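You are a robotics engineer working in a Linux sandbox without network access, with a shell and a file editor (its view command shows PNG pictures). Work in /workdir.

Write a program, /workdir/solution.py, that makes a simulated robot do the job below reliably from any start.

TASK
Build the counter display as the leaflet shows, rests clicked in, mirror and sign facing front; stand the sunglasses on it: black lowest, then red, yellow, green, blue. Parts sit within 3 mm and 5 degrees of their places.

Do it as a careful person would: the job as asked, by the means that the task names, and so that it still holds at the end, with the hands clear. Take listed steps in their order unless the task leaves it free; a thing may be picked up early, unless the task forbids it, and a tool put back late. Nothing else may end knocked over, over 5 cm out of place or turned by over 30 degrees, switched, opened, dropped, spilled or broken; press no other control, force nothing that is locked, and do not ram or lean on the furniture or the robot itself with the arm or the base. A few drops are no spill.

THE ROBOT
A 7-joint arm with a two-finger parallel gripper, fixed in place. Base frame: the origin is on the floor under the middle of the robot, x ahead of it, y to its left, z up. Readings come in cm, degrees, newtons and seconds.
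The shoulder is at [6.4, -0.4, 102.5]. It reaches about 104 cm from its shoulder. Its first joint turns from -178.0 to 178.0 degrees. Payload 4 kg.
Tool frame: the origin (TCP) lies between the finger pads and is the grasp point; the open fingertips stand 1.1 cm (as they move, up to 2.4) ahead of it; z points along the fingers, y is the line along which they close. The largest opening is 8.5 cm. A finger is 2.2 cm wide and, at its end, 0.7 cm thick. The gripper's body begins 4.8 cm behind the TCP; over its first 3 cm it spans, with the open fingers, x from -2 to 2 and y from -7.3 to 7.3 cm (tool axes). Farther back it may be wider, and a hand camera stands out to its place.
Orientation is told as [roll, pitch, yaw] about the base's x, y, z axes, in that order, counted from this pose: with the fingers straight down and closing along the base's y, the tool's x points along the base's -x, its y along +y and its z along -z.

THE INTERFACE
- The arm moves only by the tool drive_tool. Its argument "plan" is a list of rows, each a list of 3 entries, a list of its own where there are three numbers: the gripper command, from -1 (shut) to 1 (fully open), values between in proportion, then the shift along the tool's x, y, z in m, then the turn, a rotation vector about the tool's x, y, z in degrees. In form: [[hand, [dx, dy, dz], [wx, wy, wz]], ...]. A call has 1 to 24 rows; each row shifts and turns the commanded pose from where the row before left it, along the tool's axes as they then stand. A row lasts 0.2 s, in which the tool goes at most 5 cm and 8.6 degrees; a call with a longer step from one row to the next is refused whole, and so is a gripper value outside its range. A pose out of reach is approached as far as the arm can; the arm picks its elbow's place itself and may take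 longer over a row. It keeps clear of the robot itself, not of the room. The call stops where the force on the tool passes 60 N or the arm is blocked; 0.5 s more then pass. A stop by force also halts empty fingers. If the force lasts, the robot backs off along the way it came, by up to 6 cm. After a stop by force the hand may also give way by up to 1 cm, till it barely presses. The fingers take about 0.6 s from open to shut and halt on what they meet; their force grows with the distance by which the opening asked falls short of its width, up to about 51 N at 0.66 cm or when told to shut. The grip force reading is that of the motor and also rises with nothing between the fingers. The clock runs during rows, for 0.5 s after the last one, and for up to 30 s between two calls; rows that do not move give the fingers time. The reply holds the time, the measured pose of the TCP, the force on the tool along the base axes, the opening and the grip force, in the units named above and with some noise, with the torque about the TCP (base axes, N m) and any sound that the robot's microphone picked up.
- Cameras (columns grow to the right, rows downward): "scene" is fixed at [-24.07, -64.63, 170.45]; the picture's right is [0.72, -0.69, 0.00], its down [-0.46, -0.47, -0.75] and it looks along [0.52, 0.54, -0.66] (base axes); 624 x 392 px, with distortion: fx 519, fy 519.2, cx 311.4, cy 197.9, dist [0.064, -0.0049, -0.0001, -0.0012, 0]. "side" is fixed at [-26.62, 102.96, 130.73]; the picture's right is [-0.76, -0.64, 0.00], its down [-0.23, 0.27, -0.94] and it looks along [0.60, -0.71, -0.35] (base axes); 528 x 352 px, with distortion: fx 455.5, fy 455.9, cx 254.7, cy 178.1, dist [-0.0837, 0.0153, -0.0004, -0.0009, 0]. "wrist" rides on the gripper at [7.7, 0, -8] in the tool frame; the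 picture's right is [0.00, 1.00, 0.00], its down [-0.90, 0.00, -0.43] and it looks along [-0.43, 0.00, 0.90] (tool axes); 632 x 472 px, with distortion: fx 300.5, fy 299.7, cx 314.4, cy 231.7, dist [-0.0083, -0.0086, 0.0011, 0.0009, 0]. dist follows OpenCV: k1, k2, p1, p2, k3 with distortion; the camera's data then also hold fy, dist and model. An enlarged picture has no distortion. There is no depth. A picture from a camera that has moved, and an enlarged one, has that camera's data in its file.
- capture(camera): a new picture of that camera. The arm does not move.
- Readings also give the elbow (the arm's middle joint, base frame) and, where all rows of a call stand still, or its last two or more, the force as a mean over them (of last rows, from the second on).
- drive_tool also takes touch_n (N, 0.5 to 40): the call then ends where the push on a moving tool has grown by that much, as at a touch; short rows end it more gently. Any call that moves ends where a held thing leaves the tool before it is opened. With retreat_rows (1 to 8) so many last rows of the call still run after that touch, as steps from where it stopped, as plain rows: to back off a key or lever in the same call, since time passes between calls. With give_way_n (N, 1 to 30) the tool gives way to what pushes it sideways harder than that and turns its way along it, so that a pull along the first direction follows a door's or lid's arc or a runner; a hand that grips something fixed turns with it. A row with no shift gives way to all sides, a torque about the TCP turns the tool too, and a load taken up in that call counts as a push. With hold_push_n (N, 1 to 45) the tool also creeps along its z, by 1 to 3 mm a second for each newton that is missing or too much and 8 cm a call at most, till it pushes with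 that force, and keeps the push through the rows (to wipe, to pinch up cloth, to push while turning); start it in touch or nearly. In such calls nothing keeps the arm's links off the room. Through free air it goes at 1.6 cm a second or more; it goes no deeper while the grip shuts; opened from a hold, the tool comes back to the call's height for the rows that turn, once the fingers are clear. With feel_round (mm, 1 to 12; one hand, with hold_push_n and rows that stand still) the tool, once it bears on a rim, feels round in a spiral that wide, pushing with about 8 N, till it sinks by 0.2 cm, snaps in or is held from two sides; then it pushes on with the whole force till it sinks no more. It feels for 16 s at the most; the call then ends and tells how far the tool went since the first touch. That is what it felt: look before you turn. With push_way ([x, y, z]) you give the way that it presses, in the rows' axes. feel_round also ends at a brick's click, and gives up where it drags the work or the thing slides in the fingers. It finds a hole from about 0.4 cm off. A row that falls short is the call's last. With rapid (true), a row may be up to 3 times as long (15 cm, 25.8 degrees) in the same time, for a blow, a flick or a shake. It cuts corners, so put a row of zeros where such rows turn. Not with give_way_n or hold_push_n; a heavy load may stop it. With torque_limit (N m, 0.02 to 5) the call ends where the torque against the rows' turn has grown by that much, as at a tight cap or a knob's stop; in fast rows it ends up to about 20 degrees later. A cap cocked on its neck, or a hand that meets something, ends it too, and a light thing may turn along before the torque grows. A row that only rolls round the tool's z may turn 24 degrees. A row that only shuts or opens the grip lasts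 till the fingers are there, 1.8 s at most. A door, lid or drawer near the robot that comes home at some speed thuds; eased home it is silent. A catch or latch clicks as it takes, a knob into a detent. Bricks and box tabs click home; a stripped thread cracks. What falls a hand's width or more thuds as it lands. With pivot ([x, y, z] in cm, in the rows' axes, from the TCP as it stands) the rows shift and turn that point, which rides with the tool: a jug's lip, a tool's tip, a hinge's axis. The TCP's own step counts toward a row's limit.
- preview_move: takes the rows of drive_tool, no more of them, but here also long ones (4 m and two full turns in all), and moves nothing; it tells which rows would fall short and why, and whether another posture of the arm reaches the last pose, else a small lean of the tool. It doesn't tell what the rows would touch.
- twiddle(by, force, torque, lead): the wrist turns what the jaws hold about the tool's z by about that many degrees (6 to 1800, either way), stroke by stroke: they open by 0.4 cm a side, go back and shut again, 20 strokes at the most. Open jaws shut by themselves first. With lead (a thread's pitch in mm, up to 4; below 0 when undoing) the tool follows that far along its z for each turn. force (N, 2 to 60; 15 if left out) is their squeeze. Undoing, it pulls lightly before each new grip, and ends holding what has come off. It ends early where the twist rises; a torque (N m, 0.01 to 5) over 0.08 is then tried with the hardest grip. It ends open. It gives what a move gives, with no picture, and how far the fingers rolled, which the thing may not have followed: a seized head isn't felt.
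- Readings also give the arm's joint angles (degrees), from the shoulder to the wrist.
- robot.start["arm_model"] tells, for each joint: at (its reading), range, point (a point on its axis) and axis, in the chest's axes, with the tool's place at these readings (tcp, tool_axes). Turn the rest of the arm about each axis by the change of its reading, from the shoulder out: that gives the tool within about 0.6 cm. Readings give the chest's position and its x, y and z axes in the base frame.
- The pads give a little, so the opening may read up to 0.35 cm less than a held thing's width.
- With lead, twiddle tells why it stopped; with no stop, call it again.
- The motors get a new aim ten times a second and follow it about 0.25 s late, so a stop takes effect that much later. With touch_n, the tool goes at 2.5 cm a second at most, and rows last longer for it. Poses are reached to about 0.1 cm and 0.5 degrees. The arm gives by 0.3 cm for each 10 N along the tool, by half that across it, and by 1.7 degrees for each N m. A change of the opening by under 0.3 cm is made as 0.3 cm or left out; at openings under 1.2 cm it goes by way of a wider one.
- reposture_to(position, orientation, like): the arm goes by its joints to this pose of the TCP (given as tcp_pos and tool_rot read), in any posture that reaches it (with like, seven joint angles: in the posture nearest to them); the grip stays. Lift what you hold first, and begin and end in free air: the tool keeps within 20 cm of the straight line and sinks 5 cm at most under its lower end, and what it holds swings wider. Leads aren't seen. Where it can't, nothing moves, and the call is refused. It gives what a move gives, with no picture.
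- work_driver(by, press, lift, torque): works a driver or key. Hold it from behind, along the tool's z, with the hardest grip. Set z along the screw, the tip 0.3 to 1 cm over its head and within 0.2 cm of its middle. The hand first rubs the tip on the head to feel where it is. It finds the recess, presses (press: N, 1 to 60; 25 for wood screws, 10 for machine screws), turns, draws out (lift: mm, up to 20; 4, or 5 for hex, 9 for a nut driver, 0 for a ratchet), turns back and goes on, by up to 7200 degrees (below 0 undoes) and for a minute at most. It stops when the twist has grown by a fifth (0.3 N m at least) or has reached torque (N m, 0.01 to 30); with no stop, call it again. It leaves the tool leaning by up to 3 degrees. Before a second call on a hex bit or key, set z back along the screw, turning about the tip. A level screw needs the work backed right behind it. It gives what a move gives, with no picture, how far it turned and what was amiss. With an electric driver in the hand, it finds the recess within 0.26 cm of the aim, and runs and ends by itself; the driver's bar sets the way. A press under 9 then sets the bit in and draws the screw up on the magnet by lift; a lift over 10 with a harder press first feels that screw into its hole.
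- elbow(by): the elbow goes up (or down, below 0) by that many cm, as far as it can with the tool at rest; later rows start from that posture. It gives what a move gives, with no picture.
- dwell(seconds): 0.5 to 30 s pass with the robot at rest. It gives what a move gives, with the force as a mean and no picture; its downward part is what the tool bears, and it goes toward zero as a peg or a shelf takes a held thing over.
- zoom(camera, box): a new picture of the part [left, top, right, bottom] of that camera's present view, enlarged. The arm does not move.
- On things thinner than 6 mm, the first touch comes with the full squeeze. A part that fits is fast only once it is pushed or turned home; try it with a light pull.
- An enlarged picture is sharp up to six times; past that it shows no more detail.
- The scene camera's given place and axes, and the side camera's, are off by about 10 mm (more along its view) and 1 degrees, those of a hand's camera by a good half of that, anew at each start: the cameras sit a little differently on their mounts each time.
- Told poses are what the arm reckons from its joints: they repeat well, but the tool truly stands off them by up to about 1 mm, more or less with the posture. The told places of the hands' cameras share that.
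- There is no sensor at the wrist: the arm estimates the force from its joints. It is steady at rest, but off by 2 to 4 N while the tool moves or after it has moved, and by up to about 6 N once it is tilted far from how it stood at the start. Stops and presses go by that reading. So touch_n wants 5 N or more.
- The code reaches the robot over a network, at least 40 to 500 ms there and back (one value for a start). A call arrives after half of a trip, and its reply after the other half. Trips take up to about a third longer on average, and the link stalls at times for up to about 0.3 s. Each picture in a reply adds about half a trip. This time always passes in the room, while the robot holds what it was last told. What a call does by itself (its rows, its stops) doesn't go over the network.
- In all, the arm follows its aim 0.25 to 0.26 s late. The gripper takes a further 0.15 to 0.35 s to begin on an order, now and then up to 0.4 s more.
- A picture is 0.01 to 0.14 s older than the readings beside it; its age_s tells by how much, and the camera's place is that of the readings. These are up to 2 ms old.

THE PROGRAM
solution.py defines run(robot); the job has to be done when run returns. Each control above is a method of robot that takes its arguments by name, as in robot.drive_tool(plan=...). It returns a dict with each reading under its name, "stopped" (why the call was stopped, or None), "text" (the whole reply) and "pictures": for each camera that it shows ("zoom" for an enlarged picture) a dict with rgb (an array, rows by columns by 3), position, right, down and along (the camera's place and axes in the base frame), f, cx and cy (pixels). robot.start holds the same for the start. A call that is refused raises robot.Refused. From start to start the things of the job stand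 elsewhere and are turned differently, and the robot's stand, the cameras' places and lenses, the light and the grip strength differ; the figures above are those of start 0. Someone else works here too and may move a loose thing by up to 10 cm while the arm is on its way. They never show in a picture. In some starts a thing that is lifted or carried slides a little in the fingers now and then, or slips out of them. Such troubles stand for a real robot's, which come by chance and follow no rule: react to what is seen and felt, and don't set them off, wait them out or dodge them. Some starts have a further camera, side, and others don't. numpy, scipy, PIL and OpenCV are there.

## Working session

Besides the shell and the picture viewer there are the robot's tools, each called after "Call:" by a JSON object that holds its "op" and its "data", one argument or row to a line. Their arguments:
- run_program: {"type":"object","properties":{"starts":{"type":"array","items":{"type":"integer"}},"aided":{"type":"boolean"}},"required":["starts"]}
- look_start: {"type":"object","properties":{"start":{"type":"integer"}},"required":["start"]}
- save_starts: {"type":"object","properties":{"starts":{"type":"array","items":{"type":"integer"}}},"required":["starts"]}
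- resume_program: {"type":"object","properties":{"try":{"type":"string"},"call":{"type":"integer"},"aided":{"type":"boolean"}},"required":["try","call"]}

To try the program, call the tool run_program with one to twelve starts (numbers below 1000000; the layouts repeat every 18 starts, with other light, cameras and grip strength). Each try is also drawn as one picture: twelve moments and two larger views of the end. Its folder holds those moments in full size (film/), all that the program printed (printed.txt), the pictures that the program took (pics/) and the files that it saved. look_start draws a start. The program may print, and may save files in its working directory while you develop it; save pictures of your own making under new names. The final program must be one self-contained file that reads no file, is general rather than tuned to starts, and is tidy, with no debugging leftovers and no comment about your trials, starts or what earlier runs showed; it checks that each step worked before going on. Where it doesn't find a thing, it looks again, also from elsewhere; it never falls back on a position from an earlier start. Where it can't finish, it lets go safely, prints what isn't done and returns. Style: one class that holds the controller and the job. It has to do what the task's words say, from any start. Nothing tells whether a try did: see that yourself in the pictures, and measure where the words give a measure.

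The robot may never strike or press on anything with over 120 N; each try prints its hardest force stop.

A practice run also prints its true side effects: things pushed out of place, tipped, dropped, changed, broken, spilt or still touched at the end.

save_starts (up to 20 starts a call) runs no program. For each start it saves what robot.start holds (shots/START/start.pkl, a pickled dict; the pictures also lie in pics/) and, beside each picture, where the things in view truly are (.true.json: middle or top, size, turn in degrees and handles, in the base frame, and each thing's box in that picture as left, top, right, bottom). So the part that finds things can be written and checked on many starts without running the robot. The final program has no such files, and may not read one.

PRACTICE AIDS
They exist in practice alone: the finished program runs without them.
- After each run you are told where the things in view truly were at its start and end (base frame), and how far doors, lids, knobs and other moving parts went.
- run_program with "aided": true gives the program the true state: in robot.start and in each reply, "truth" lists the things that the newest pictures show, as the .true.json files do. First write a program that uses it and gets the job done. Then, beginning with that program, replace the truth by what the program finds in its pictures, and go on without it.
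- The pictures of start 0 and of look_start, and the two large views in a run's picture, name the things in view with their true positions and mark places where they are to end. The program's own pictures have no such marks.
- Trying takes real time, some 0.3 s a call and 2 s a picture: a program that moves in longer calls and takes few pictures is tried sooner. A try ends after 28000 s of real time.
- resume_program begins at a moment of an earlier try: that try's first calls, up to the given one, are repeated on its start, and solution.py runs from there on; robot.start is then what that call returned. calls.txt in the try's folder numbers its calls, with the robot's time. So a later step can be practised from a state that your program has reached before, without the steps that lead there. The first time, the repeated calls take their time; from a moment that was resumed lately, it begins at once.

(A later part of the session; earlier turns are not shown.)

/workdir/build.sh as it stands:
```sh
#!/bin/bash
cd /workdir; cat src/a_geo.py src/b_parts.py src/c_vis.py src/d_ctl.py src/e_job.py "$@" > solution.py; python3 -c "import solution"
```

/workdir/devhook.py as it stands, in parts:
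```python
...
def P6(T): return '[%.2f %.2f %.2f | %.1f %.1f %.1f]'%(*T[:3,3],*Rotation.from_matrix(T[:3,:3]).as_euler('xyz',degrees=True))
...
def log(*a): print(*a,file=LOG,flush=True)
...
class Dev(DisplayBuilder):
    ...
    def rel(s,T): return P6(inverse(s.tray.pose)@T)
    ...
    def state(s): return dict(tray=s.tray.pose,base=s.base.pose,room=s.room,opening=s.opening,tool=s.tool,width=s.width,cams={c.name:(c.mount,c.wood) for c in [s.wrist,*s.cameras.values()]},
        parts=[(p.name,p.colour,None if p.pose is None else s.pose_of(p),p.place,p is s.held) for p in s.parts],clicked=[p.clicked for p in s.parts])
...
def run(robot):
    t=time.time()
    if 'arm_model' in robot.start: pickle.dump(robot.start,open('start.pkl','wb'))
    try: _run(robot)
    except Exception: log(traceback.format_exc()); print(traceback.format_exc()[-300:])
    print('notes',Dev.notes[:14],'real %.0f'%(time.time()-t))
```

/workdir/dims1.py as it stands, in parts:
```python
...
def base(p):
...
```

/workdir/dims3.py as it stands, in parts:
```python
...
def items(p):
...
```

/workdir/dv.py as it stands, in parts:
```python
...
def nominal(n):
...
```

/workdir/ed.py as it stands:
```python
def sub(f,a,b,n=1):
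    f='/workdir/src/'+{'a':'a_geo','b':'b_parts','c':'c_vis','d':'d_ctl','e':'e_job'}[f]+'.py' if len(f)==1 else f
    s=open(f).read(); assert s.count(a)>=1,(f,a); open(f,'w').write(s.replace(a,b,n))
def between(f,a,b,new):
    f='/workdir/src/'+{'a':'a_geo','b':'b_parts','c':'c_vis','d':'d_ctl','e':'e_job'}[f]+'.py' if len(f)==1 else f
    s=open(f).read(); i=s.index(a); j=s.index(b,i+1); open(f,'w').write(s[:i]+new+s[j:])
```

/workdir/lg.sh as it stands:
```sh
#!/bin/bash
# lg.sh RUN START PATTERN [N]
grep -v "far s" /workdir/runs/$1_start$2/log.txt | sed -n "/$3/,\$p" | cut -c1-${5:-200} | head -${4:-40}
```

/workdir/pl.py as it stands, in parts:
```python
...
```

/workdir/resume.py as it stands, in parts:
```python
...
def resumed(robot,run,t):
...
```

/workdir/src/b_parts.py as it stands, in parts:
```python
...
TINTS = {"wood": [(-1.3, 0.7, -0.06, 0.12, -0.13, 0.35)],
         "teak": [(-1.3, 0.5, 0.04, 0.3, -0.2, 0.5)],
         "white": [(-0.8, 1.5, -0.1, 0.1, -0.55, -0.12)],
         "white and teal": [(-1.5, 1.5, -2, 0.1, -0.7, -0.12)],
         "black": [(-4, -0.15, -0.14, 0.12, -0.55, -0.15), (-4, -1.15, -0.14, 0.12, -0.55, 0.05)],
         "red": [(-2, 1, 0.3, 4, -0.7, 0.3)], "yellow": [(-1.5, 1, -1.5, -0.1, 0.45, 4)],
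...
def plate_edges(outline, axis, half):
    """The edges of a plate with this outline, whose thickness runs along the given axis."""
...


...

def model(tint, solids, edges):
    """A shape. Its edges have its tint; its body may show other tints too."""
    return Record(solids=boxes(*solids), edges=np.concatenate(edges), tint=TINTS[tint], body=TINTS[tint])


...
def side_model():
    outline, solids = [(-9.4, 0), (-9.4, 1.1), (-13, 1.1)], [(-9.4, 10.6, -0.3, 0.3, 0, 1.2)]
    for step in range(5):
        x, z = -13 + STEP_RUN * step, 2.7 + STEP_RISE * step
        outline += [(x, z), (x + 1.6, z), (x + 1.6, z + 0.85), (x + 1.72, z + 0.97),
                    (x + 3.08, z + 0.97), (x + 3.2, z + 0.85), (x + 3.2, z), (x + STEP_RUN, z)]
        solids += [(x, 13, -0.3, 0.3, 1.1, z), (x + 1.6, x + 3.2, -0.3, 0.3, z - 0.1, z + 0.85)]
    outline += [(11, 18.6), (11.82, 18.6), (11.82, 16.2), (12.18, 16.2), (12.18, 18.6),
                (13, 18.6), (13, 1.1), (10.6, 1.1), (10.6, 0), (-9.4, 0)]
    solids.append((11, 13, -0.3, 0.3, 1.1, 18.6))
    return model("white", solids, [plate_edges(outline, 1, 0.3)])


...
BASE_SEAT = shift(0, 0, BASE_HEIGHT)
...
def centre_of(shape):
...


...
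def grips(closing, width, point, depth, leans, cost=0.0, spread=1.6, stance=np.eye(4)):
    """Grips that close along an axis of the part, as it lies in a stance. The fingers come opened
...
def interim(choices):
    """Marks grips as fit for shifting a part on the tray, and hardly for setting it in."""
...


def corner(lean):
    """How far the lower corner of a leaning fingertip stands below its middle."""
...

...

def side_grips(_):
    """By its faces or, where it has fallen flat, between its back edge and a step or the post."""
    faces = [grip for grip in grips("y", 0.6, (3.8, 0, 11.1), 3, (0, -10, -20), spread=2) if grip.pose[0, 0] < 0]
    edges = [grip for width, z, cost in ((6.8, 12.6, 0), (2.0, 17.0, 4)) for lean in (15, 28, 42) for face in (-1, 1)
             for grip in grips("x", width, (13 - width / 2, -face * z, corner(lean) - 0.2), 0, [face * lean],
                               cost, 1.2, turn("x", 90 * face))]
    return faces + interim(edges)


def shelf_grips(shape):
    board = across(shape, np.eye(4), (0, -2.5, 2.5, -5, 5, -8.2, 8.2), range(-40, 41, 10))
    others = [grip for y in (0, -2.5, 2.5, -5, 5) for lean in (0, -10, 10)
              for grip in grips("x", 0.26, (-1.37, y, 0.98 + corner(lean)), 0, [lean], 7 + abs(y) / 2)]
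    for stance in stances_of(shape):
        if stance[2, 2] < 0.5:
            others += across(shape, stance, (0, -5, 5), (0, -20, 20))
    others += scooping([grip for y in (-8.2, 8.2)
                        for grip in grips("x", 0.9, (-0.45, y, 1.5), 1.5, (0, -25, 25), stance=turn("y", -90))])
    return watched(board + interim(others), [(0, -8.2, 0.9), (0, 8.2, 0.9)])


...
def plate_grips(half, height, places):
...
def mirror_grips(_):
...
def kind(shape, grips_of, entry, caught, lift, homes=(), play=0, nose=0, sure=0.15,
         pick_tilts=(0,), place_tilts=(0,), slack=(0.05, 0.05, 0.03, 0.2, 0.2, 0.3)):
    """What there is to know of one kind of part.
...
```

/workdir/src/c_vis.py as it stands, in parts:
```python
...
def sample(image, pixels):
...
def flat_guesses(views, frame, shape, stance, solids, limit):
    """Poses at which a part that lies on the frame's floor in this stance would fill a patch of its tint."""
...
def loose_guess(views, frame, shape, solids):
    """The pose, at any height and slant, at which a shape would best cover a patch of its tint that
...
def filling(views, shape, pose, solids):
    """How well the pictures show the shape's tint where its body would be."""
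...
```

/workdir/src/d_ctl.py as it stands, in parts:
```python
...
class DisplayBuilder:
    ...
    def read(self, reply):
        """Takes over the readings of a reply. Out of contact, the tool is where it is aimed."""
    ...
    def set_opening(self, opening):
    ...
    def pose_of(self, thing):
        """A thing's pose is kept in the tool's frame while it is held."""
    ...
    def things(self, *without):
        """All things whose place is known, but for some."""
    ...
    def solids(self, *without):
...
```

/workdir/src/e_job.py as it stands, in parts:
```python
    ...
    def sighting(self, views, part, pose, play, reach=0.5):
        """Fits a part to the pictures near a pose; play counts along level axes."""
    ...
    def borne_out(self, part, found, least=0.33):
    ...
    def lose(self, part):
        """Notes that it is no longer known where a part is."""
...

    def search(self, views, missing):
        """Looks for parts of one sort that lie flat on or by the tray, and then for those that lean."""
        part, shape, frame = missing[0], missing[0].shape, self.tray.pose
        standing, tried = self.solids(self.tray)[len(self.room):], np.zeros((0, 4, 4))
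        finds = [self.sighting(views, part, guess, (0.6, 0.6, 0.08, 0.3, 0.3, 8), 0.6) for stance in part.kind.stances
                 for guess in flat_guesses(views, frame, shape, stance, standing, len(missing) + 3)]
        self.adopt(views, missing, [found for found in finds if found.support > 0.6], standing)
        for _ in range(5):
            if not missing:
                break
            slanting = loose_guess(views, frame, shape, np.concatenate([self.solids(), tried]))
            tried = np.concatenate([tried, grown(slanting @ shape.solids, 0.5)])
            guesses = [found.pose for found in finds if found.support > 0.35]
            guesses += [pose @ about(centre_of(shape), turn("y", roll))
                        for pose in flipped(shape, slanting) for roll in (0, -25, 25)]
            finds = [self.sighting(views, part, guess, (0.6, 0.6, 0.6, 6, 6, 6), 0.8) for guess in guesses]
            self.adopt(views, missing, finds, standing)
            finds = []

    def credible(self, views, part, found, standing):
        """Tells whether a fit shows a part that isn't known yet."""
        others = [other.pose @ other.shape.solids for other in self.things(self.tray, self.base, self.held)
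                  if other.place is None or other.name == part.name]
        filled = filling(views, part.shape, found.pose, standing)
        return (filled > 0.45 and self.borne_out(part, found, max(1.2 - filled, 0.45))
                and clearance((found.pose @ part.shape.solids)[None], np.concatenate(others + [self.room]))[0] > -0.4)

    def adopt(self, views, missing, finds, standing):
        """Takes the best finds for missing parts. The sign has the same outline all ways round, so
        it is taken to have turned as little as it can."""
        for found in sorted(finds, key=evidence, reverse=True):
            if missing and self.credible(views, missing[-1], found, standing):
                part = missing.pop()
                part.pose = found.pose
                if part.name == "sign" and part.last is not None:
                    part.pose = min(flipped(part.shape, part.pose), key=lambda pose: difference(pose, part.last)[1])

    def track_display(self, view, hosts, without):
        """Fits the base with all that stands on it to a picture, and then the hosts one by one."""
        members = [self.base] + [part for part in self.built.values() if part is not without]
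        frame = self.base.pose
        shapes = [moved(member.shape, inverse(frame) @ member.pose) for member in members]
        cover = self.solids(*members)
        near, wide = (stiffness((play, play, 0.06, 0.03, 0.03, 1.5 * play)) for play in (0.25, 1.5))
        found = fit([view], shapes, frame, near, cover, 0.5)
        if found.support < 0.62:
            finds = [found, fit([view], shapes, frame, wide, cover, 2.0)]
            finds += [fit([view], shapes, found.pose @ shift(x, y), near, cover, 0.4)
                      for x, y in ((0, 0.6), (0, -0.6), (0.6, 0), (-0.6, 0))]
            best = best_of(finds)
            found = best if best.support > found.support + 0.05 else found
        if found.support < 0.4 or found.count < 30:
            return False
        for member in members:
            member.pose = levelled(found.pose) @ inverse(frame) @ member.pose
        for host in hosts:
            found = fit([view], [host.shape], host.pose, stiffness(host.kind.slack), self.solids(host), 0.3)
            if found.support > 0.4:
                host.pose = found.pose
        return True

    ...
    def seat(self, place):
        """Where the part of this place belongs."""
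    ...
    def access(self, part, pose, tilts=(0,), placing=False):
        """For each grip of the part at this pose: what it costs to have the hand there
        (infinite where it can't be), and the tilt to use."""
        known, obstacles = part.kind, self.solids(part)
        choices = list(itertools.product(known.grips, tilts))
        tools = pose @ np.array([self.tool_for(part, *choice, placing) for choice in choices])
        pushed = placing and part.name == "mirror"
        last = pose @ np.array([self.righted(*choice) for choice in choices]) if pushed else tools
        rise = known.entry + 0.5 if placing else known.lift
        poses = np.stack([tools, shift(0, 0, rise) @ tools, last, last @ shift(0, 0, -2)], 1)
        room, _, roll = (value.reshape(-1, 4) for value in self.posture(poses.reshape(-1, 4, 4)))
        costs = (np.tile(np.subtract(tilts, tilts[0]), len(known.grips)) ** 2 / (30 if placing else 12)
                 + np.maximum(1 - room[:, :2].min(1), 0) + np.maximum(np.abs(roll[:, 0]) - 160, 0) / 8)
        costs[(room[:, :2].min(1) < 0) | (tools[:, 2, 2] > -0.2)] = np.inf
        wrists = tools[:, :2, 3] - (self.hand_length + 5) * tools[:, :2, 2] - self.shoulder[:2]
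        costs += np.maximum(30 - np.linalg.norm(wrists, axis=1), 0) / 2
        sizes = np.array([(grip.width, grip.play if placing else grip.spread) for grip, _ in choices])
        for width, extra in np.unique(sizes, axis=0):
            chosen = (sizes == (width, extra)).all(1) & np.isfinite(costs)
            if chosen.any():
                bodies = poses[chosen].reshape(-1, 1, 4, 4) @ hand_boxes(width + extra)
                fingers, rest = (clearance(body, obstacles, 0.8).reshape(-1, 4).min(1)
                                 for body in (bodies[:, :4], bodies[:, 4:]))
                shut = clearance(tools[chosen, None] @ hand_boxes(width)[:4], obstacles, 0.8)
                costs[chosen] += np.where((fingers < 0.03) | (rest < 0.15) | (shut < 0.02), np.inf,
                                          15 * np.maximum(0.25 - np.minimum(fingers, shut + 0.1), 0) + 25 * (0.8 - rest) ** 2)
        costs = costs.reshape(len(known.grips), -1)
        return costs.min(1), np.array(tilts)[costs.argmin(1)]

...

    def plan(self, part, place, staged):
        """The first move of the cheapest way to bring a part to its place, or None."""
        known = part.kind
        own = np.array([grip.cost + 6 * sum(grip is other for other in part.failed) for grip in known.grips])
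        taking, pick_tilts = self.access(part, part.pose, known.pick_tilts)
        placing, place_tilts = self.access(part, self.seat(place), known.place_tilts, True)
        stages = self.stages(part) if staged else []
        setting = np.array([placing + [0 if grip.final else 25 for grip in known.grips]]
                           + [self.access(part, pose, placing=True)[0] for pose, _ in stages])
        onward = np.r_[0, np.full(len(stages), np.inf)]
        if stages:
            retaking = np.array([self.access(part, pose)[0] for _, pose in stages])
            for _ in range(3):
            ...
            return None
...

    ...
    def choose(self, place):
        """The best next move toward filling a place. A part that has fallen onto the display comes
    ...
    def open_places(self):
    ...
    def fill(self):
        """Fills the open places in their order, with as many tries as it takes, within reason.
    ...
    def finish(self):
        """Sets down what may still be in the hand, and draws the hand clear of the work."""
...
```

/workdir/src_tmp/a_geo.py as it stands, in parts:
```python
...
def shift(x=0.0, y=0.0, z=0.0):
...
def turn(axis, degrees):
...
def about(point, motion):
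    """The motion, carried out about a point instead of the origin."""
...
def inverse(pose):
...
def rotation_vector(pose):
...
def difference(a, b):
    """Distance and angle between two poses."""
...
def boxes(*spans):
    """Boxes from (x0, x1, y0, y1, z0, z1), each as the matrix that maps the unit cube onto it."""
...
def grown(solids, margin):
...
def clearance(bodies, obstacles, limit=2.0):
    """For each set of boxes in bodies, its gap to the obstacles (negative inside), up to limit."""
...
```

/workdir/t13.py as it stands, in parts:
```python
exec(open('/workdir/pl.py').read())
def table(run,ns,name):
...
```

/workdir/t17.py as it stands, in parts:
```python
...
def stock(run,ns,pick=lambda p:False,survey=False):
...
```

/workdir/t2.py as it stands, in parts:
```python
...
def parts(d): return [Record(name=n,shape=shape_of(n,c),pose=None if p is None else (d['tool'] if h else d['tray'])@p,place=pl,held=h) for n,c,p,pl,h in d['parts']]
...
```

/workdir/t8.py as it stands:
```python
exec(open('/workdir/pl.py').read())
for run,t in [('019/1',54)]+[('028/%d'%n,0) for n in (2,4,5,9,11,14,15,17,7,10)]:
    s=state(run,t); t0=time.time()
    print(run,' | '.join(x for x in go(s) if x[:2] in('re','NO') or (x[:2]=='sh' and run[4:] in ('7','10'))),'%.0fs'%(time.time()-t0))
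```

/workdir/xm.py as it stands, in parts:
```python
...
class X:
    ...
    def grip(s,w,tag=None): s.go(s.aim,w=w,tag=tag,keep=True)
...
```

View /workdir/v/a.png

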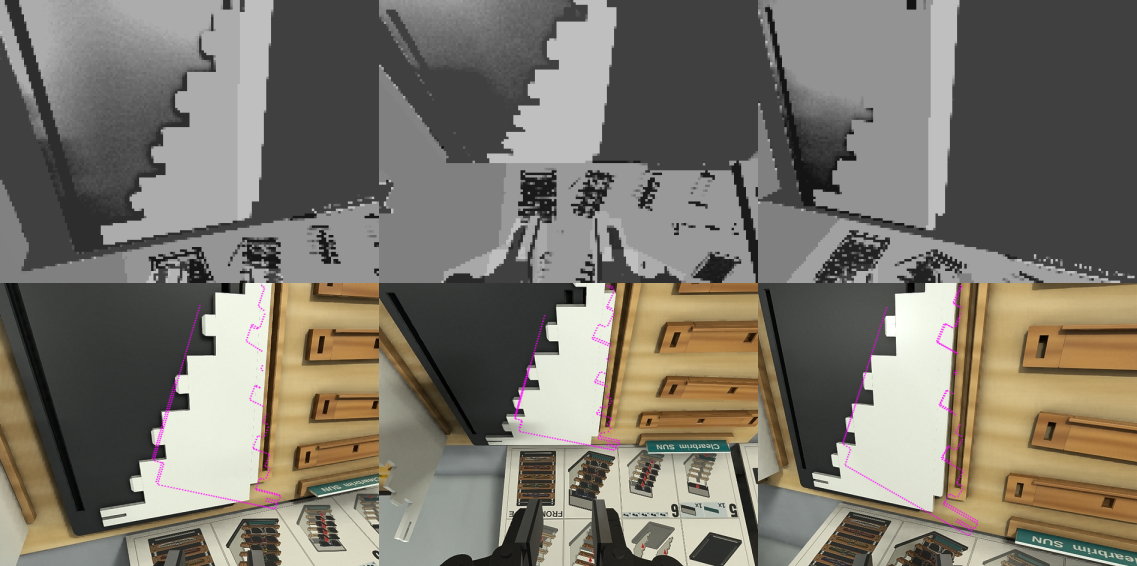

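```bash
cd /workdir && cat > /tmp/p.py <<'EOF'
from ed import *
between('e','    def search(self','    def track_display','''    def search(self, views, missing):
        """Looks for parts of one sort that lie flat on the tray or the base, and then for those that lean."""
        part, shape, guesses, tried = missing[0], missing[0].shape, [], np.zeros((0, 4, 4))
        for floor, below in ((self.tray.pose, [self.tray]), (self.base.pose @ BASE_SEAT, [self.tray, self.base])):
            standing = self.solids(*below)[len(self.room):]
            finds = [self.sighting(views, part, guess, (0.6, 0.6, 0.08, 0.3, 0.3, 8), 0.6)
                     for stance in part.kind.stances
                     for guess in flat_guesses(views, floor, shape, stance, standing, len(missing) + 3)]
            if self.adopt(views, missing, [found for found in finds if found.support > 0.6]):
                return
            guesses += [found.pose for found in finds if found.support > 0.25]
        for _ in range(4):
            slanting = loose_guess(views, self.tray.pose, shape, np.concatenate([self.solids(), tried]))
            tried = np.concatenate([tried, grown(slanting @ shape.solids, 0.5)])
            guesses += [pose @ about(centre_of(shape), turn("y", roll))
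                        for pose in flipped(shape, slanting) for roll in (0, -25, 25)]
            if self.adopt(views, missing, [self.sighting(views, part, guess, (0.6, 0.6, 0.6, 6, 6, 6), 0.8)
                                           for guess in guesses]):
                return
            guesses = []

    def credible(self, views, part, found):
        """Tells whether a fit shows a part that isn't known yet."""
        others = [other.pose @ other.shape.solids for other in self.things(self.tray, self.base, self.held)
                  if other.place is None or other.name == part.name]
        filled = filling(views, part.shape, found.pose, self.solids(self.tray)[len(self.room):])
        return (filled > 0.45 and self.borne_out(part, found, max(1.2 - filled, 0.45))
                and clearance((found.pose @ part.shape.solids)[None], np.concatenate(others + [self.room]))[0] > -0.4)

    def adopt(self, views, missing, finds):
        """Takes the best finds for the missing parts, and tells whether none is missing any more. The
        sign has the same outline all ways round, so it is taken to have turned as little as it can."""
        for found in sorted(finds, key=evidence, reverse=True):
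            if missing and self.credible(views, missing[-1], found):
                part = missing.pop()
                part.pose = found.pose
                if part.name == "sign" and part.last is not None:
                    part.pose = min(flipped(part.shape, part.pose), key=lambda pose: difference(pose, part.last)[1])
        return not missing

''')
sub('b','''def model(tint, solids, edges):
    """A shape. Its edges have its tint; its body may show other tints too."""
    return Record(solids=boxes(*solids), edges=np.concatenate(edges), tint=TINTS[tint], body=TINTS[tint])''','''def model(tint, solids, edges, body=None):
    """A shape. Its edges have its tint; its body may look different."""
    return Record(solids=boxes(*solids), edges=np.concatenate(edges), tint=TINTS[tint], body=TINTS[body or tint])''')
sub('b','return model("white", solids, [plate_edges(outline, 1, 0.3)])','return model("white", solids, [plate_edges(outline, 1, 0.3)], "bright white")')
sub('b','''"white": [(-0.8, 1.5, -0.1, 0.1, -0.55, -0.12)],''','''"white": [(-0.8, 1.5, -0.1, 0.1, -0.55, -0.12)], "bright white": [(-0.1, 1.5, -0.1, 0.1, -0.55, -0.1)],''')
EOF
python3 /tmp/p.py; cat > t.py <<'EOF'
exec(open('/workdir/t17.py').read())
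s,V,ch=stock('034/25',(9,10,11))
for place in (('side',0),):
    m=s.choose(place)
    print(m and (m.cost,m.grip.width,m.grip.pose[:3,2],m.grip.pose[:3,0],m.place,None if m.place else P6(inverse(s.tray.pose)@m.stage)))
EOF
python3 t.py; cat > t19.py <<'EOF'
exec(open('/workdir/pl.py').read())
# planner for fallen sides
for n in (0,3,6,7,13,2):
    out=[]
    for k,y,z in ((0,12.4,1.9),(0,9,1.9),(0,8,1.5),(1,-12.4,1.9),(1,-9,1.9)):
      for face in (1,-1):
        if (z<1.6)!=(face==-1 and k==0) and not (k==1 and face==-1): continue
        if k==1 and face==1: continue
        s=nominal(n); p=s.parts[k]
        if k: q=s.parts[0]; q.pose=s.seat(('side',0)); q.place=('side',0); s.built[q.place]=q
        p.pose=s.tray.pose@shift(.8,y if face==1 or k else 10,z+(.3 if z<1.6 else 0))@turn('x',90*face)
        if clearance((p.pose@p.shape.solids)[None],s.solids(p))[0]<-.05: p.pose=p.pose@turn('x',-face*0)
        r=[]
        for _ in range(3):
            ms=[m for m in (s.plan(p,('side',k),st) for st in (False,True)) if m]
            m=min(ms,key=lambda m:m.cost,default=None)
            if not m: r.append('NONE'); break
            r.append('w%.1f l%.0f $%.0f%s'%(m.grip.width,np.degrees(np.arcsin(-m.grip.pose[2,2])),m.cost,'' if m.place else '>'+P6(inverse(s.tray.pose)@m.stage).replace('.00','').replace('.0','')))
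            if m.place: break
            p.pose=m.outcome
        print(n,k,y,face,'gap %.1f'%clearance((s.tray.pose@shift(.8,y if face==1 or k else 10,z+(.3 if z<1.6 else 0))@turn('x',90*face)@p.shape.solids)[None],s.solids(p))[0],' '.join(r))
EOF
python3 t19.py
```

```text
034/25 True 6s
   side  [ 0.79 12.34  1.89] x [ 1.   -0.01  0.  ] up [0. 1. 0.] 0.76/0.68 TRUE[ 0.08  0.02 -0.02] y-128 t90
(np.float64(13.49555862623266), 6.8, array([ 0.  , -0.97, -0.26]), array([ 0.  ,  0.26, -0.97]), None, '[1.00 13.70 0.10 | 0.0 0.0 180.0]')
0 0 12.4 1 gap 0.0 w6.8 l15 $14>[1 13.70 0.10 | 0 0 180] w0.6 l90 $0
0 0 9 1 gap 0.0 w6.8 l15 $17>[1 13.70 0.10 | 0 0 180] w0.6 l90 $0
0 0 8 -1 gap -0.0 NONE
0 1 -12.4 -1 gap 0.0 NONE
0 1 -9 -1 gap -0.6 NONE
3 0 12.4 1 gap 0.0 w6.8 l15 $14>[1 13.70 0.10 | 0 0 180] w0.6 l90 $0
3 0 9 1 gap 0.0 w6.8 l15 $17>[1 13.70 0.10 | 0 0 180] w0.6 l90 $0
3 0 8 -1 gap -0.0 NONE
3 1 -12.4 -1 gap 0.0 NONE
3 1 -9 -1 gap -0.6 NONE
6 0 12.4 1 gap 0.0 w6.8 l15 $14>[1 13.70 0.10 | 0 0 180] w0.6 l90 $0
6 0 9 1 gap 0.0 w6.8 l15 $17>[1 13.70 0.10 | 0 0 180] w0.6 l90 $0
6 0 8 -1 gap -0.0 NONE
6 1 -12.4 -1 gap 0.0 NONE
6 1 -9 -1 gap -0.6 NONE
7 0 12.4 1 gap 0.0 w6.8 l15 $14>[1 13.70 0.10 | 0 0 180] w0.6 l90 $0
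7 0 9 1 gap 0.0 w6.8 l15 $17>[1 13.70 0.10 | 0 0 180] w0.6 l90 $0
7 0 8 -1 gap -0.0 NONE
7 1 -12.4 -1 gap 0.0 NONE
7 1 -9 -1 gap -0.6 NONE
13 0 12.4 1 gap 0.0 w6.8 l15 $15>[1 13.70 0.10 | 0 0 180] w0.6 l90 $1
13 0 9 1 gap 0.0 w6.8 l15 $17>[1 13.70 0.10 | 0 0 180] w0.6 l90 $1
13 0 8 -1 gap -0.0 NONE
13 1 -12.4 -1 gap 0.0 NONE
13 1 -9 -1 gap -0.6 NONE
2 0 12.4 1 gap 0.0 w6.8 l15 $15>[1 13.70 0.10 | 0 0 180] w0.6 l90 $1
2 0 9 1 gap 0.0 w6.8 l15 $18>[1 13.70 0.10 | 0 0 180] w0.6 l90 $1
2 0 8 -1 gap -0.0 NONE
2 1 -12.4 -1 gap 0.0 NONE
2 1 -9 -1 gap -0.6 NONE
```

```bash
cd /workdir && cat > /tmp/p.py <<'EOF'
from ed import *
between('b','def side_grips','def shelf_grips','''def side_grips(_):
    """By its faces or, where it has fallen flat, by its back edge and a step, its post or a tab."""
    faces = [grip for grip in grips("y", 0.6, (3.8, 0, 11.1), 3, (0, -10, -20), spread=2) if grip.pose[0, 0] < 0]
    spots = ((9.6, 12.6, 6.8, (0, 15, 28), 0), (12, 17, 2, (0, 15, 28), 4), (3.8, 12.3, 1.6, [0], 8), (-1, 9.5, 1.6, [0], 9))
    edges = [grip for x, z, width, leans, cost in spots for lean in leans for face in (-1, 1)
             for grip in grips("x", width, (x, -face * z, corner(lean) - 0.2), 0, [face * lean],
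                               cost, 1.0, turn("x", 90 * face))]
    return faces + interim(edges)


''')
sub('e','''(tools[:, 2, 2] > -0.2)] = np.inf''','''(tools[:, 2, 2] > 0.02)] = np.inf
        costs += 40 * np.maximum(tools[:, 2, 2] + 0.2, 0)''')
EOF
python3 /tmp/p.py; sed -i 's/for n in (0,3,6,7,13,2)/for n in (0,6,7,13)/' t19.py; python3 t19.py
```

```text
0 0 12.4 1 gap 0.0 w6.8 l15 $14>[1 13.70 0.10 | 0 0 180] w0.6 l90 $0
0 0 9 1 gap 0.0 w6.8 l15 $17>[1 13.70 0.10 | 0 0 180] w0.6 l90 $0
0 0 8 -1 gap -0.0 NONE
0 1 -12.4 -1 gap 0.0 w6.8 l0 $23>[1 -13.70 0.10 | 0 0 180] w0.6 l90 $2
0 1 -9 -1 gap -0.6 w1.6 l0 $50
6 0 12.4 1 gap 0.0 w6.8 l15 $14>[1 13.70 0.10 | 0 0 180] w0.6 l90 $0
6 0 9 1 gap 0.0 w6.8 l15 $17>[1 13.70 0.10 | 0 0 180] w0.6 l90 $0
6 0 8 -1 gap -0.0 NONE
6 1 -12.4 -1 gap 0.0 w1.6 l0 $50
6 1 -9 -1 gap -0.6 w1.6 l0 $50
7 0 12.4 1 gap 0.0 w6.8 l15 $14>[1 13.70 0.10 | 0 0 180] w0.6 l90 $0
7 0 9 1 gap 0.0 w6.8 l15 $17>[1 13.70 0.10 | 0 0 180] w0.6 l90 $0
7 0 8 -1 gap -0.0 NONE
7 1 -12.4 -1 gap 0.0 w6.8 l0 $22>[1 -13.70 0.10 | 0 0 180] w0.6 l90 $1
7 1 -9 -1 gap -0.6 w1.6 l0 $51
13 0 12.4 1 gap 0.0 w6.8 l15 $15>[1 13.70 0.10 | 0 0 180] w0.6 l90 $1
13 0 9 1 gap 0.0 w6.8 l15 $17>[1 13.70 0.10 | 0 0 180] w0.6 l90 $1
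13 0 8 -1 gap -0.0 NONE
13 1 -12.4 -1 gap 0.0 w6.8 l0 $23>[1 -13.70 0.10 | 0 0 180] w0.6 l90 $2
13 1 -9 -1 gap -0.6 NONE
```

```bash
cd /workdir && cat > /tmp/p.py <<'EOF'
from ed import *
sub('e','''        stages = self.stages(part) if staged else []
''','''        if self.blocked(place, part):
            placing += np.inf
        stages = self.stages(part) if staged else []
''')
sub('e','''    def plan(self, part''','''    def blocked(self, place, part):
        """Tells whether another loose part lies where this one is to go."""
        body = shift(0, 0, 0.5) @ self.seat(place) @ part.shape.solids
        return any(clearance(body[None], other.pose @ other.shape.solids)[0] < -0.1
                   for other in self.things(self.tray, self.base, part) if other.place is None)

    def plan(self, part''')
EOF
python3 /tmp/p.py; cat > e1.py <<'EOF'
@guarded
def run(robot):
    s=resumed(robot,'034/25',68)
    p=s.parts[0]
    p.pose=shift(1,-5,2)@p.pose
    s.lose(p); s.set_opening(3.0)
    global PLACES
    PLACES=PLACES[:2]
    print(s.fill())
    s.finish()
EOF
./build.sh devhook.py resume.py e1.py; rm -f log.txt moves.txt
```

```text
(no output)
```

Call:
{"op": "resume_program", "data": {
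  "try": "034_start25",
  "call": 30,
  "aided": true
}}

```text
start 25: the program ran to its end; ended at 215 s after 84 calls; force stops 0; side effects: none; picture: runs/035_start25/film.png
truly, at the start (base frame, cm): stepped side middle [45.1, 31.2, 84.3], turned -90.0 degrees; stepped side middle [45.1, 3.8, 84.3], turned -90.0 degrees; display shelf middle [29.5, 47.7, 75.6], turned 89.0 degrees; black display sunglasses middle [48.1, -7.7, 77.3], turned -90.0 degrees; display shelf middle [35.8, 45.5, 75.6], turned -90.0 degrees; red display sunglasses middle [30.1, -7.7, 77.3], turned -90.0 degrees; display shelf middle [41.8, 45.5, 75.6], turned -90.0 degrees; yellow display sunglasses middle [54.1, -7.7, 77.3], turned -90.0 degrees; display shelf middle [49.0, 47.6, 75.6], turned -93.0 degrees; green display sunglasses middle [36.1, -7.7, 77.3], turned -90.0 degrees; display shelf middle [54.9, 46.0, 75.6], turned -89.0 degrees; blue display sunglasses middle [42.1, -7.7, 77.3], turned -90.0 degrees; display mirror middle [59.8, -11.0, 80.5], turned -90.0 degrees; name sign middle [59.8, 45.5, 76.7], turned -90.0 degrees; nose rest middle [30.3, -20.5, 77.6], turned -90.0 degrees; nose rest middle [36.3, -20.5, 77.6], turned -90.0 degrees
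truly, at the end (base frame, cm): stepped side middle [46.1, 25.7, 84.7], turned -90.0 degrees; stepped side middle [46.1, 9.3, 84.7], turned -90.0 degrees; display shelf middle [29.5, 47.7, 75.6], turned 89.0 degrees; black display sunglasses middle [48.2, -7.7, 77.3], turned -90.0 degrees; display shelf middle [35.8, 45.5, 75.6], turned -90.0 degrees; red display sunglasses middle [30.2, -7.7, 77.3], turned -90.0 degrees; display shelf middle [41.8, 45.5, 75.6], turned -90.0 degrees; yellow display sunglasses middle [54.2, -7.7, 77.3], turned -90.0 degrees; display shelf middle [49.0, 47.6, 75.6], turned -93.0 degrees; green display sunglasses middle [36.2, -7.7, 77.3], turned -90.0 degrees; display shelf middle [54.9, 46.0, 75.6], turned -89.0 degrees; blue display sunglasses middle [42.2, -7.7, 77.3], turned -90.0 degrees; display mirror middle [59.8, -11.0, 80.5], turned -90.0 degrees; name sign middle [59.8, 45.5, 76.7], turned -90.0 degrees; nose rest middle [30.3, -20.5, 77.6], turned -90.0 degrees; nose rest middle [36.3, -20.5, 77.6], turned -90.0 degrees
True
notes [] real 216
```

```bash
cd /workdir && ./lg.sh 035 25 "v1 " 70 190
```

```text
   v1 t89 c28 q [-26  29 -50  97   3  51 160] w 3.0
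   v2 t92 c30 q [ 39  11 -21 119  48  44  87] w 3.0
   v3 t94 c32 q [ 41  50 -20  48  32 100 126] w 3.0
  stock not side False 0.12/0.09 646 [0.02 -0.15 -0.02 | -0.1 -0.0 0.2] 
STOCK True 3 v3
  stock side  [0.80 12.36 1.87 | 89.8 -0.1 -0.7] TRUE[ 0.08 -0.   -0.  ] y-128 t90
MOVE t94 c32 side 0 from [0.80 12.36 1.87 | 89.8 -0.1 -0.7] grip 6.8 [ 9.6   0.08 12.6 ] dir [ 0.   -0.97 -0.26] cam [ 0.  0. -1.] tilts 0 0 cost 13.8 stage [1.00 13.70 0.10 | 0.0 0.0 180.0]
   v4 t105 c34 q [ -1  41 -16  92  -6  45  83] w 7.8
   seen side True 0.77/0.73 351 [-0.08 -0.07 -0.04 | -0.4 0.1 -0.1] TRUE[ 0.13 -0.05  0.  ] y-128 t90
   v5 t109 c36 q [  1  46 -15  94  -5  38  82] w 7.8
   seen side True 0.78/0.71 221 [-0.01 0.04 -0.03 | 0.1 -0.1 0.1] TRUE[ 0.15 -0.08 -0.02] y-128 t90
   picked True w 6.8 F [ 0.5 -0.3 -3.6]
   v6 t121 c41 q [-12  49 -15 133 -88  64   0] w 6.8
   held True 0.74/0.63 0.75/0.69 708  [0.06 0.07 0.03 | 0.6 -0.1 0.3] TRUE[-0.   -0.05  0.02] y90 t1
   v7 t124 c45 q [-12  52 -14 132 -89  64   4] w 6.8
   held True 0.75/0.70 0.75/0.71 760  [0.03 0.02 0.01 | 0.0 -0.1 -0.2] TRUE[ 0.02 -0.03 -0.02] y90 t0
   lowered left 0.04 F [ 1.6 -0.4  1.1] lat [ 0.17 -0.03]
   v8 t138 c54 q [ 35  15  16 105 -30  52 -94] w 7.72
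   v9 t141 c56 q [  96   24   31  107   26   48 -174] w 7.72
   v10 t144 c58 q [  64   55   23   39    0  101 -137] w 7.72
STOCK True 3 v10
MOVE t144 c58 side 0 from [1.20 13.69 0.13 | -0.0 0.1 179.9] grip 0.6 [3.8 0.  9.6] dir [ 0.  0. -1.] cam [-1.  0.  0.] tilts 0 0 cost 0.0 
   v11 t149 c60 q [ 38  31  -4  92   2  57 -43] w 2.6
   seen side True 0.71/0.58 182 [0.06 -0.09 0.00 | -0.3 0.0 -0.3] TRUE[ 0.04 -0.07 -0.03] y90 t0
   v12 t154 c63 q [ 38  35  -4  96   3  49 -43] w 2.6
   seen side True 0.69/0.68 203 [-0.00 -0.08 0.01 | -0.5 0.0 -0.6] TRUE[ 0.05 -0.07 -0.04] y90 t0
   picked True w 0.6 F [ 0.   0.  -3.7]
   v13 t167 c69 q [ 20  37 -17  86  12  59 140] w 0.6
   disp True 0.75 266 [-0.06 -0.09 -0.03 | 0.0 0.0 -0.1]
   held True 0.75/0.66 0.75/0.67 556  [-0.01 -0.07 -0.03 | -0.1 -0.2 0.0] TRUE[-0.03  0.03 -0.04] y-90 t0
   v14 t170 c73 q [ 20  38 -17  88  12  56 140] w 0.6
   disp True 0.77 271 [0.02 0.03 0.00 | 0.0 0.0 -0.1]
   held True 0.76/0.69 0.77/0.69 570  [-0.02 0.04 0.02 | 0.0 0.1 -0.1] TRUE[ 0.    0.03 -0.02] y-90 t0
   lowered left 0.02 F [-1.1  0.1  1.6] lat [-0.01  0.  ]
   v15 t182 c82 q [ 20  35 -17  85  11  61 141] w 1.48
   disp True 0.79 256 [0.02 -0.02 -0.04 | 0.0 0.0 0.1]
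   seated True 0.76/0.72 534 [-0.08 0.07 0.07 | 0.1 0.1 0.1] TRUE[-0.04 -0.    0.04] y-90 t0
MOVE t182 c84 side 1 from [-0.20 -13.69 0.15 | 0.0 0.1 -0.0] grip 0.6 [4.06 0.   9.62] dir [ 0.17  0.   -0.98] cam [-1.  0. -0.] tilts 0 0 cost 2.8 
   v16 t186 c86 q [ -4  19 -12 113   8  39 167] w 2.6
   seen side True 0.73/0.65 190 [-0.07 -0.00 0.00 | 0.1 -0.0 -0.1] TRUE[ 0.11 -0.04 -0.05] y-90 t0
   picked True w 0.6 F [ 0.6 -0.2 -2.9]
   v17 t196 c92 q [  0  25 -18 109  16  38 153] w 0.6
   disp True 0.70 275 [-0.05 0.05 0.07 | 0.0 0.0 0.1]
   held True 0.73/0.67 0.73/0.67 607  [0.11 -0.07 0.00 | -0.2 -0.1 0.1] TRUE[-0.02 -0.01 -0.  ] y-90 t1
   v18 t199 c96 q [  1  26 -17 110  17  36 151] w 0.6
   disp True 0.76 221 [0.01 0.02 0.02 | 0.0 0.0 0.0]
   held True 0.74/0.65 0.75/0.66 611  [0.01 -0.00 0.02 | -0.0 0.1 -0.1] TRUE[-0.02 -0.   -0.03] y-90 t0
   lowered left 0.01 F [1.1 1.4 2.5] lat [ 0.01 -0.07]
   v19 t210 c105 q [ -1  22 -19 110  15  40 153] w 1.48
   disp True 0.80 415 [-0.03 -0.08 0.03 | 0.0 0.0 0.1]
   seated True 0.74/0.70 581 [-0.08 0.06 -0.01 | 0.0 0.2 -0.0] TRUE[ 0.03 -0.   -0.05] y-90 t0
```

```bash
cd /workdir; rm -rf src_tmp; cat > drops.py <<'EOF'

import random
WANT=dict(side=1,shelf=2,rest=2,sign=1,mirror=1,glasses=2)
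class Dropper(Dev):
    def __init__(s,robot):
        super().__init__(robot); s.rng=random.Random(int(robot.start['pictures']['scene']['f']*1000)); s.armed=False
        s.todo={p for k,n in WANT.items() for p in s.rng.sample([p for p in PLACES if p[0]==k],n)}; s.count={}
    def insert(s,move):
        s.armed=move.place in s.todo; s.todo.discard(move.place); s.what=move.place
        return super().insert(move)
    def run_rows(s,poses,**guards):
        if not(s.armed and s.held and not guards): return super().run_rows(poses,**guards)
        s.armed=False; poses=list(poses); k=s.rng.randrange(max(min(len(poses),16)-2,1)); batch=poses[:k+3]
        steps=[inverse(a)@b for a,b in zip([s.aim]+batch,batch)]; wide=(s.width+.5)/4.25-1
        plan=[[wide if i>=k else -1.,(q[:3,3]/100).tolist(),np.degrees(rotation_vector(q)).tolist()] for i,q in enumerate(steps)]
        s.read(s.robot.drive_tool(plan=plan)); s.read(s.robot.drive_tool(plan=[[-1.,[0,0,0],[0,0,0]]]*4))
        log('DROP c%d'%s.robot.n,*s.what,'row',k,'of',len(poses),s.rel(s.pose_of(s.held)),'w',s.width); s.stopped='dropped'; s.note('DROP',*s.what)
        pickle.dump(dict(call=s.robot.n,**s.state()),open('s_%.0f.pkl'%s.last['t'],'wb'))
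        return False
    def choose(s,place):
        m=super().choose(place)
        if m is None: s.count[place]=s.count.get(place,0)+1
        if s.count.get(place,0)>1: raise StopIteration(place)
        return m
    def fill(s):
        while True:
            try:
                if super().fill(): return True
                place=next(p for p in s.open_places() if p not in s.built)
            except StopIteration as e: place=e.value
            s.note('GAVE UP',*place); log('GAVE UP',*place)
            if place[0] in('side',): return False
            gone=[place]+([('rest',place[1]),('glasses',place[1])] if place[0]=='shelf' else [])
            PLACES[:]=[p for p in PLACES if p not in gone]
            keep=[p for p in s.parts if not(p.pose is None and p.name==place[0])]; s.parts=keep
    def note(s,*a):
        if a[0] not in('thud','noclick','lost','nomove'): Dev.notes.append(' '.join(map(str,a)).replace('glasses','gl').replace('unseated','uns'))
DisplayBuilder=Dropper
EOF
sed -i 's/Dev.notes\[:14\]/" | ".join(Dev.notes[:40])/' devhook.py
cat > /tmp/p.py <<'EOF'
from ed import *
between('b','def mirror_grips','def glasses_grips','''def mirror_grips(_):
    """By its top edge or, where it has fallen, by an end."""
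    ends = [grip for side in (-1, 1) for z in (4, 6.5, 9)
            for grip in grips("x", 0.3, (0, -side * z, 9.5), 1.5, [side * lean for lean in (0, 20, 40)], 3, 2, turn("x", 90 * side))]
    return plate_grips(9.5, 11, (0, -3, 3, -5.5, 5.5, -7.8, 7.8)) + interim(ends)


''')
EOF
python3 /tmp/p.py; ./build.sh devhook.py drops.py; rm -f log.txt moves.txt; python3 pl.py 0 13 | cut -c1-700; python3 t8.py | cut -c1-330
```

```text
0 si y0 l0 c- t0/0 $0 | si y0 l0 c- t0/0 $4 | sh y0 l0 c- t0/0 $0 | sh y0 l0 c- t0/0 $0 | sh y0 l0 c- t0/0 $0 | sh y0 l0 c- t0/0 $0 | sh y0 l0 c- t0/0 $0 | re y0 l0 c+ t0/0 $0 | re y0 l0 c+ t0/0 $0 | re y0 l0 c+ t0/0 $0 | re y0 l0 c+ t0/0 $0 | re y0 l0 c+ t0/0 $0 | si y2 l-12 c+ t9/0 $10 | mi y-3 l0 c- t0/0 $1 | gl y-4 l0 c- t2/3 $0 | gl y-4 l0 c- t2/3 $0 | gl y-4 l0 c- t2/3 $0 | gl y-4 l0 c- t2/3 $0 | gl y-3 l0 c- t2/7 $9 1.7s
13 si y0 l0 c- t0/0 $1 | si y0 l0 c- t0/0 $4 | sh y0 l0 c- t0/0 $0 | sh y0 l0 c- t0/0 $0 | sh y0 l0 c- t0/0 $0 | sh y0 l0 c- t0/0 $0 | sh y0 l20 c- t0/0 $2 | re y0 l0 c+ t0/0 $0 | re y0 l0 c+ t0/0 $0 | re y0 l0 c+ t0/0 $0 | re y0 l0 c+ t0/0 $0 | re y0 l10 c+ t0/0 $1 | si y-2 l12 c- t12/0 $15 | mi y-3 l-36 c- t4/15 $14 | gl y-4 l0 c- t2/3 $0 | gl y-4 l0 c- t2/3 $0 | gl y4 l0 c- t2/3 $0 | gl y-4 l0 c- t2/3 $0 | gl y-3 l0 c- t2/7 $9 1.4s
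019/1 re y0 l0 c+ t0/0 $0 | re y0 l0 c+ t0/0 $0 | re y0 l0 c+ t0/0 $0 | re y0 l0 c+ t0/0 $0 | re y0 l-65 c+ t0/0 $28>stage w2.8 | re y0 l0 c+ t0/0 $0 3s
028/2 re y0 l0 c+ t0/0 $0 | re y0 l0 c+ t0/0 $0 | re y0 l0 c+ t0/0 $0 | re y0 l0 c+ t0/0 $0 | re y0 l-78 c- t0/0 $48>stage w2.8 | re y0 l-45 c- t0/0 $19>stage w2.8 | re y0 l0 c+ t0/0 $0 5s
028/4 re y0 l0 c- t0/0 $0 | re y0 l0 c+ t0/0 $0 | re y0 l0 c+ t0/0 $0 | re y0 l0 c+ t0/0 $0 | re y0 l-78 c- t0/0 $25>stage w2.8 | re y0 l0 c+ t0/0 $0 3s
028/5 re y0 l0 c+ t0/0 $0 | re y0 l0 c+ t0/0 $0 | re y0 l0 c+ t0/0 $0 | re y0 l0 c+ t0/0 $0 | re y0 l-65 c+ t0/0 $28>stage w2.8 | re y0 l0 c+ t0/0 $0 3s
028/9 re y0 l0 c+ t0/0 $0 | re y0 l0 c+ t0/0 $0 | re y0 l0 c+ t0/0 $0 | re y0 l0 c+ t0/0 $0 | re y0 l-78 c- t0/0 $25>stage w2.8 | re y0 l0 c+ t0/0 $0 3s
028/11 re y0 l0 c+ t0/0 $0 | re y0 l0 c+ t0/0 $0 | re y0 l0 c+ t0/0 $0 | re y0 l0 c+ t0/0 $3 | re y0 l-65 c+ t0/0 $22>stage w2.8 | re y0 l0 c+ t0/0 $0 3s
028/14 re y0 l0 c- t0/0 $0 | re y0 l0 c+ t0/0 $0 | re y0 l0 c+ t0/0 $0 | re y0 l0 c+ t0/0 $0 | re y0 l-78 c- t0/0 $25>stage w2.8 | re y0 l0 c+ t0/0 $0 46s
028/15 re y0 l0 c+ t0/0 $0 | re y0 l0 c+ t0/0 $0 | re y0 l0 c+ t0/0 $3 | re y0 l-65 c+ t0/0 $25>stage w2.8 | re y0 l0 c+ t0/0 $0 | re y0 l-78 c- t0/0 $26>stage w2.8 | re y0 l0 c+ t0/0 $0 10s
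028/17 re y0 l0 c- t0/0 $0 | re y0 l0 c+ t0/0 $0 | re y0 l0 c+ t0/0 $0 | re y0 l0 c+ t0/0 $15>stage w2.8 | re y0 l0 c+ t0/0 $0 | re y0 l-78 c+ t0/0 $29>stage w2.8 | re y0 l0 c+ t0/0 $0 8s
028/7 sh y0 l0 c- t0/0 $0 | sh y0 l0 c- t0/0 $0 | sh y0 l0 c- t0/0 $0 | sh y0 l0 c- t0/0 $0 | sh y0 l0 c+ t0/0 $0 | re y0 l0 c- t0/0 $0 | re y0 l0 c- t0/0 $0 | re y0 l0 c- t0/0 $0 | re y0 l0 c- t0/0 $0 | re y0 l0 c- t0/0 $0 2s
028/10 sh y0 l0 c- t0/0 $0 | sh y0 l0 c- t0/0 $0 | sh y0 l0 c- t0/0 $0 | sh y0 l0 c- t0/0 $0 | sh y0 l0 c- t0/0 $0 | re y0 l0 c+ t0/0 $0 | re y0 l0 c+ t0/0 $0 | re y0 l0 c+ t0/0 $0 | re y0 l0 c+ t0/0 $0 | re y0 l0 c+ t0/0 $0 2s
```

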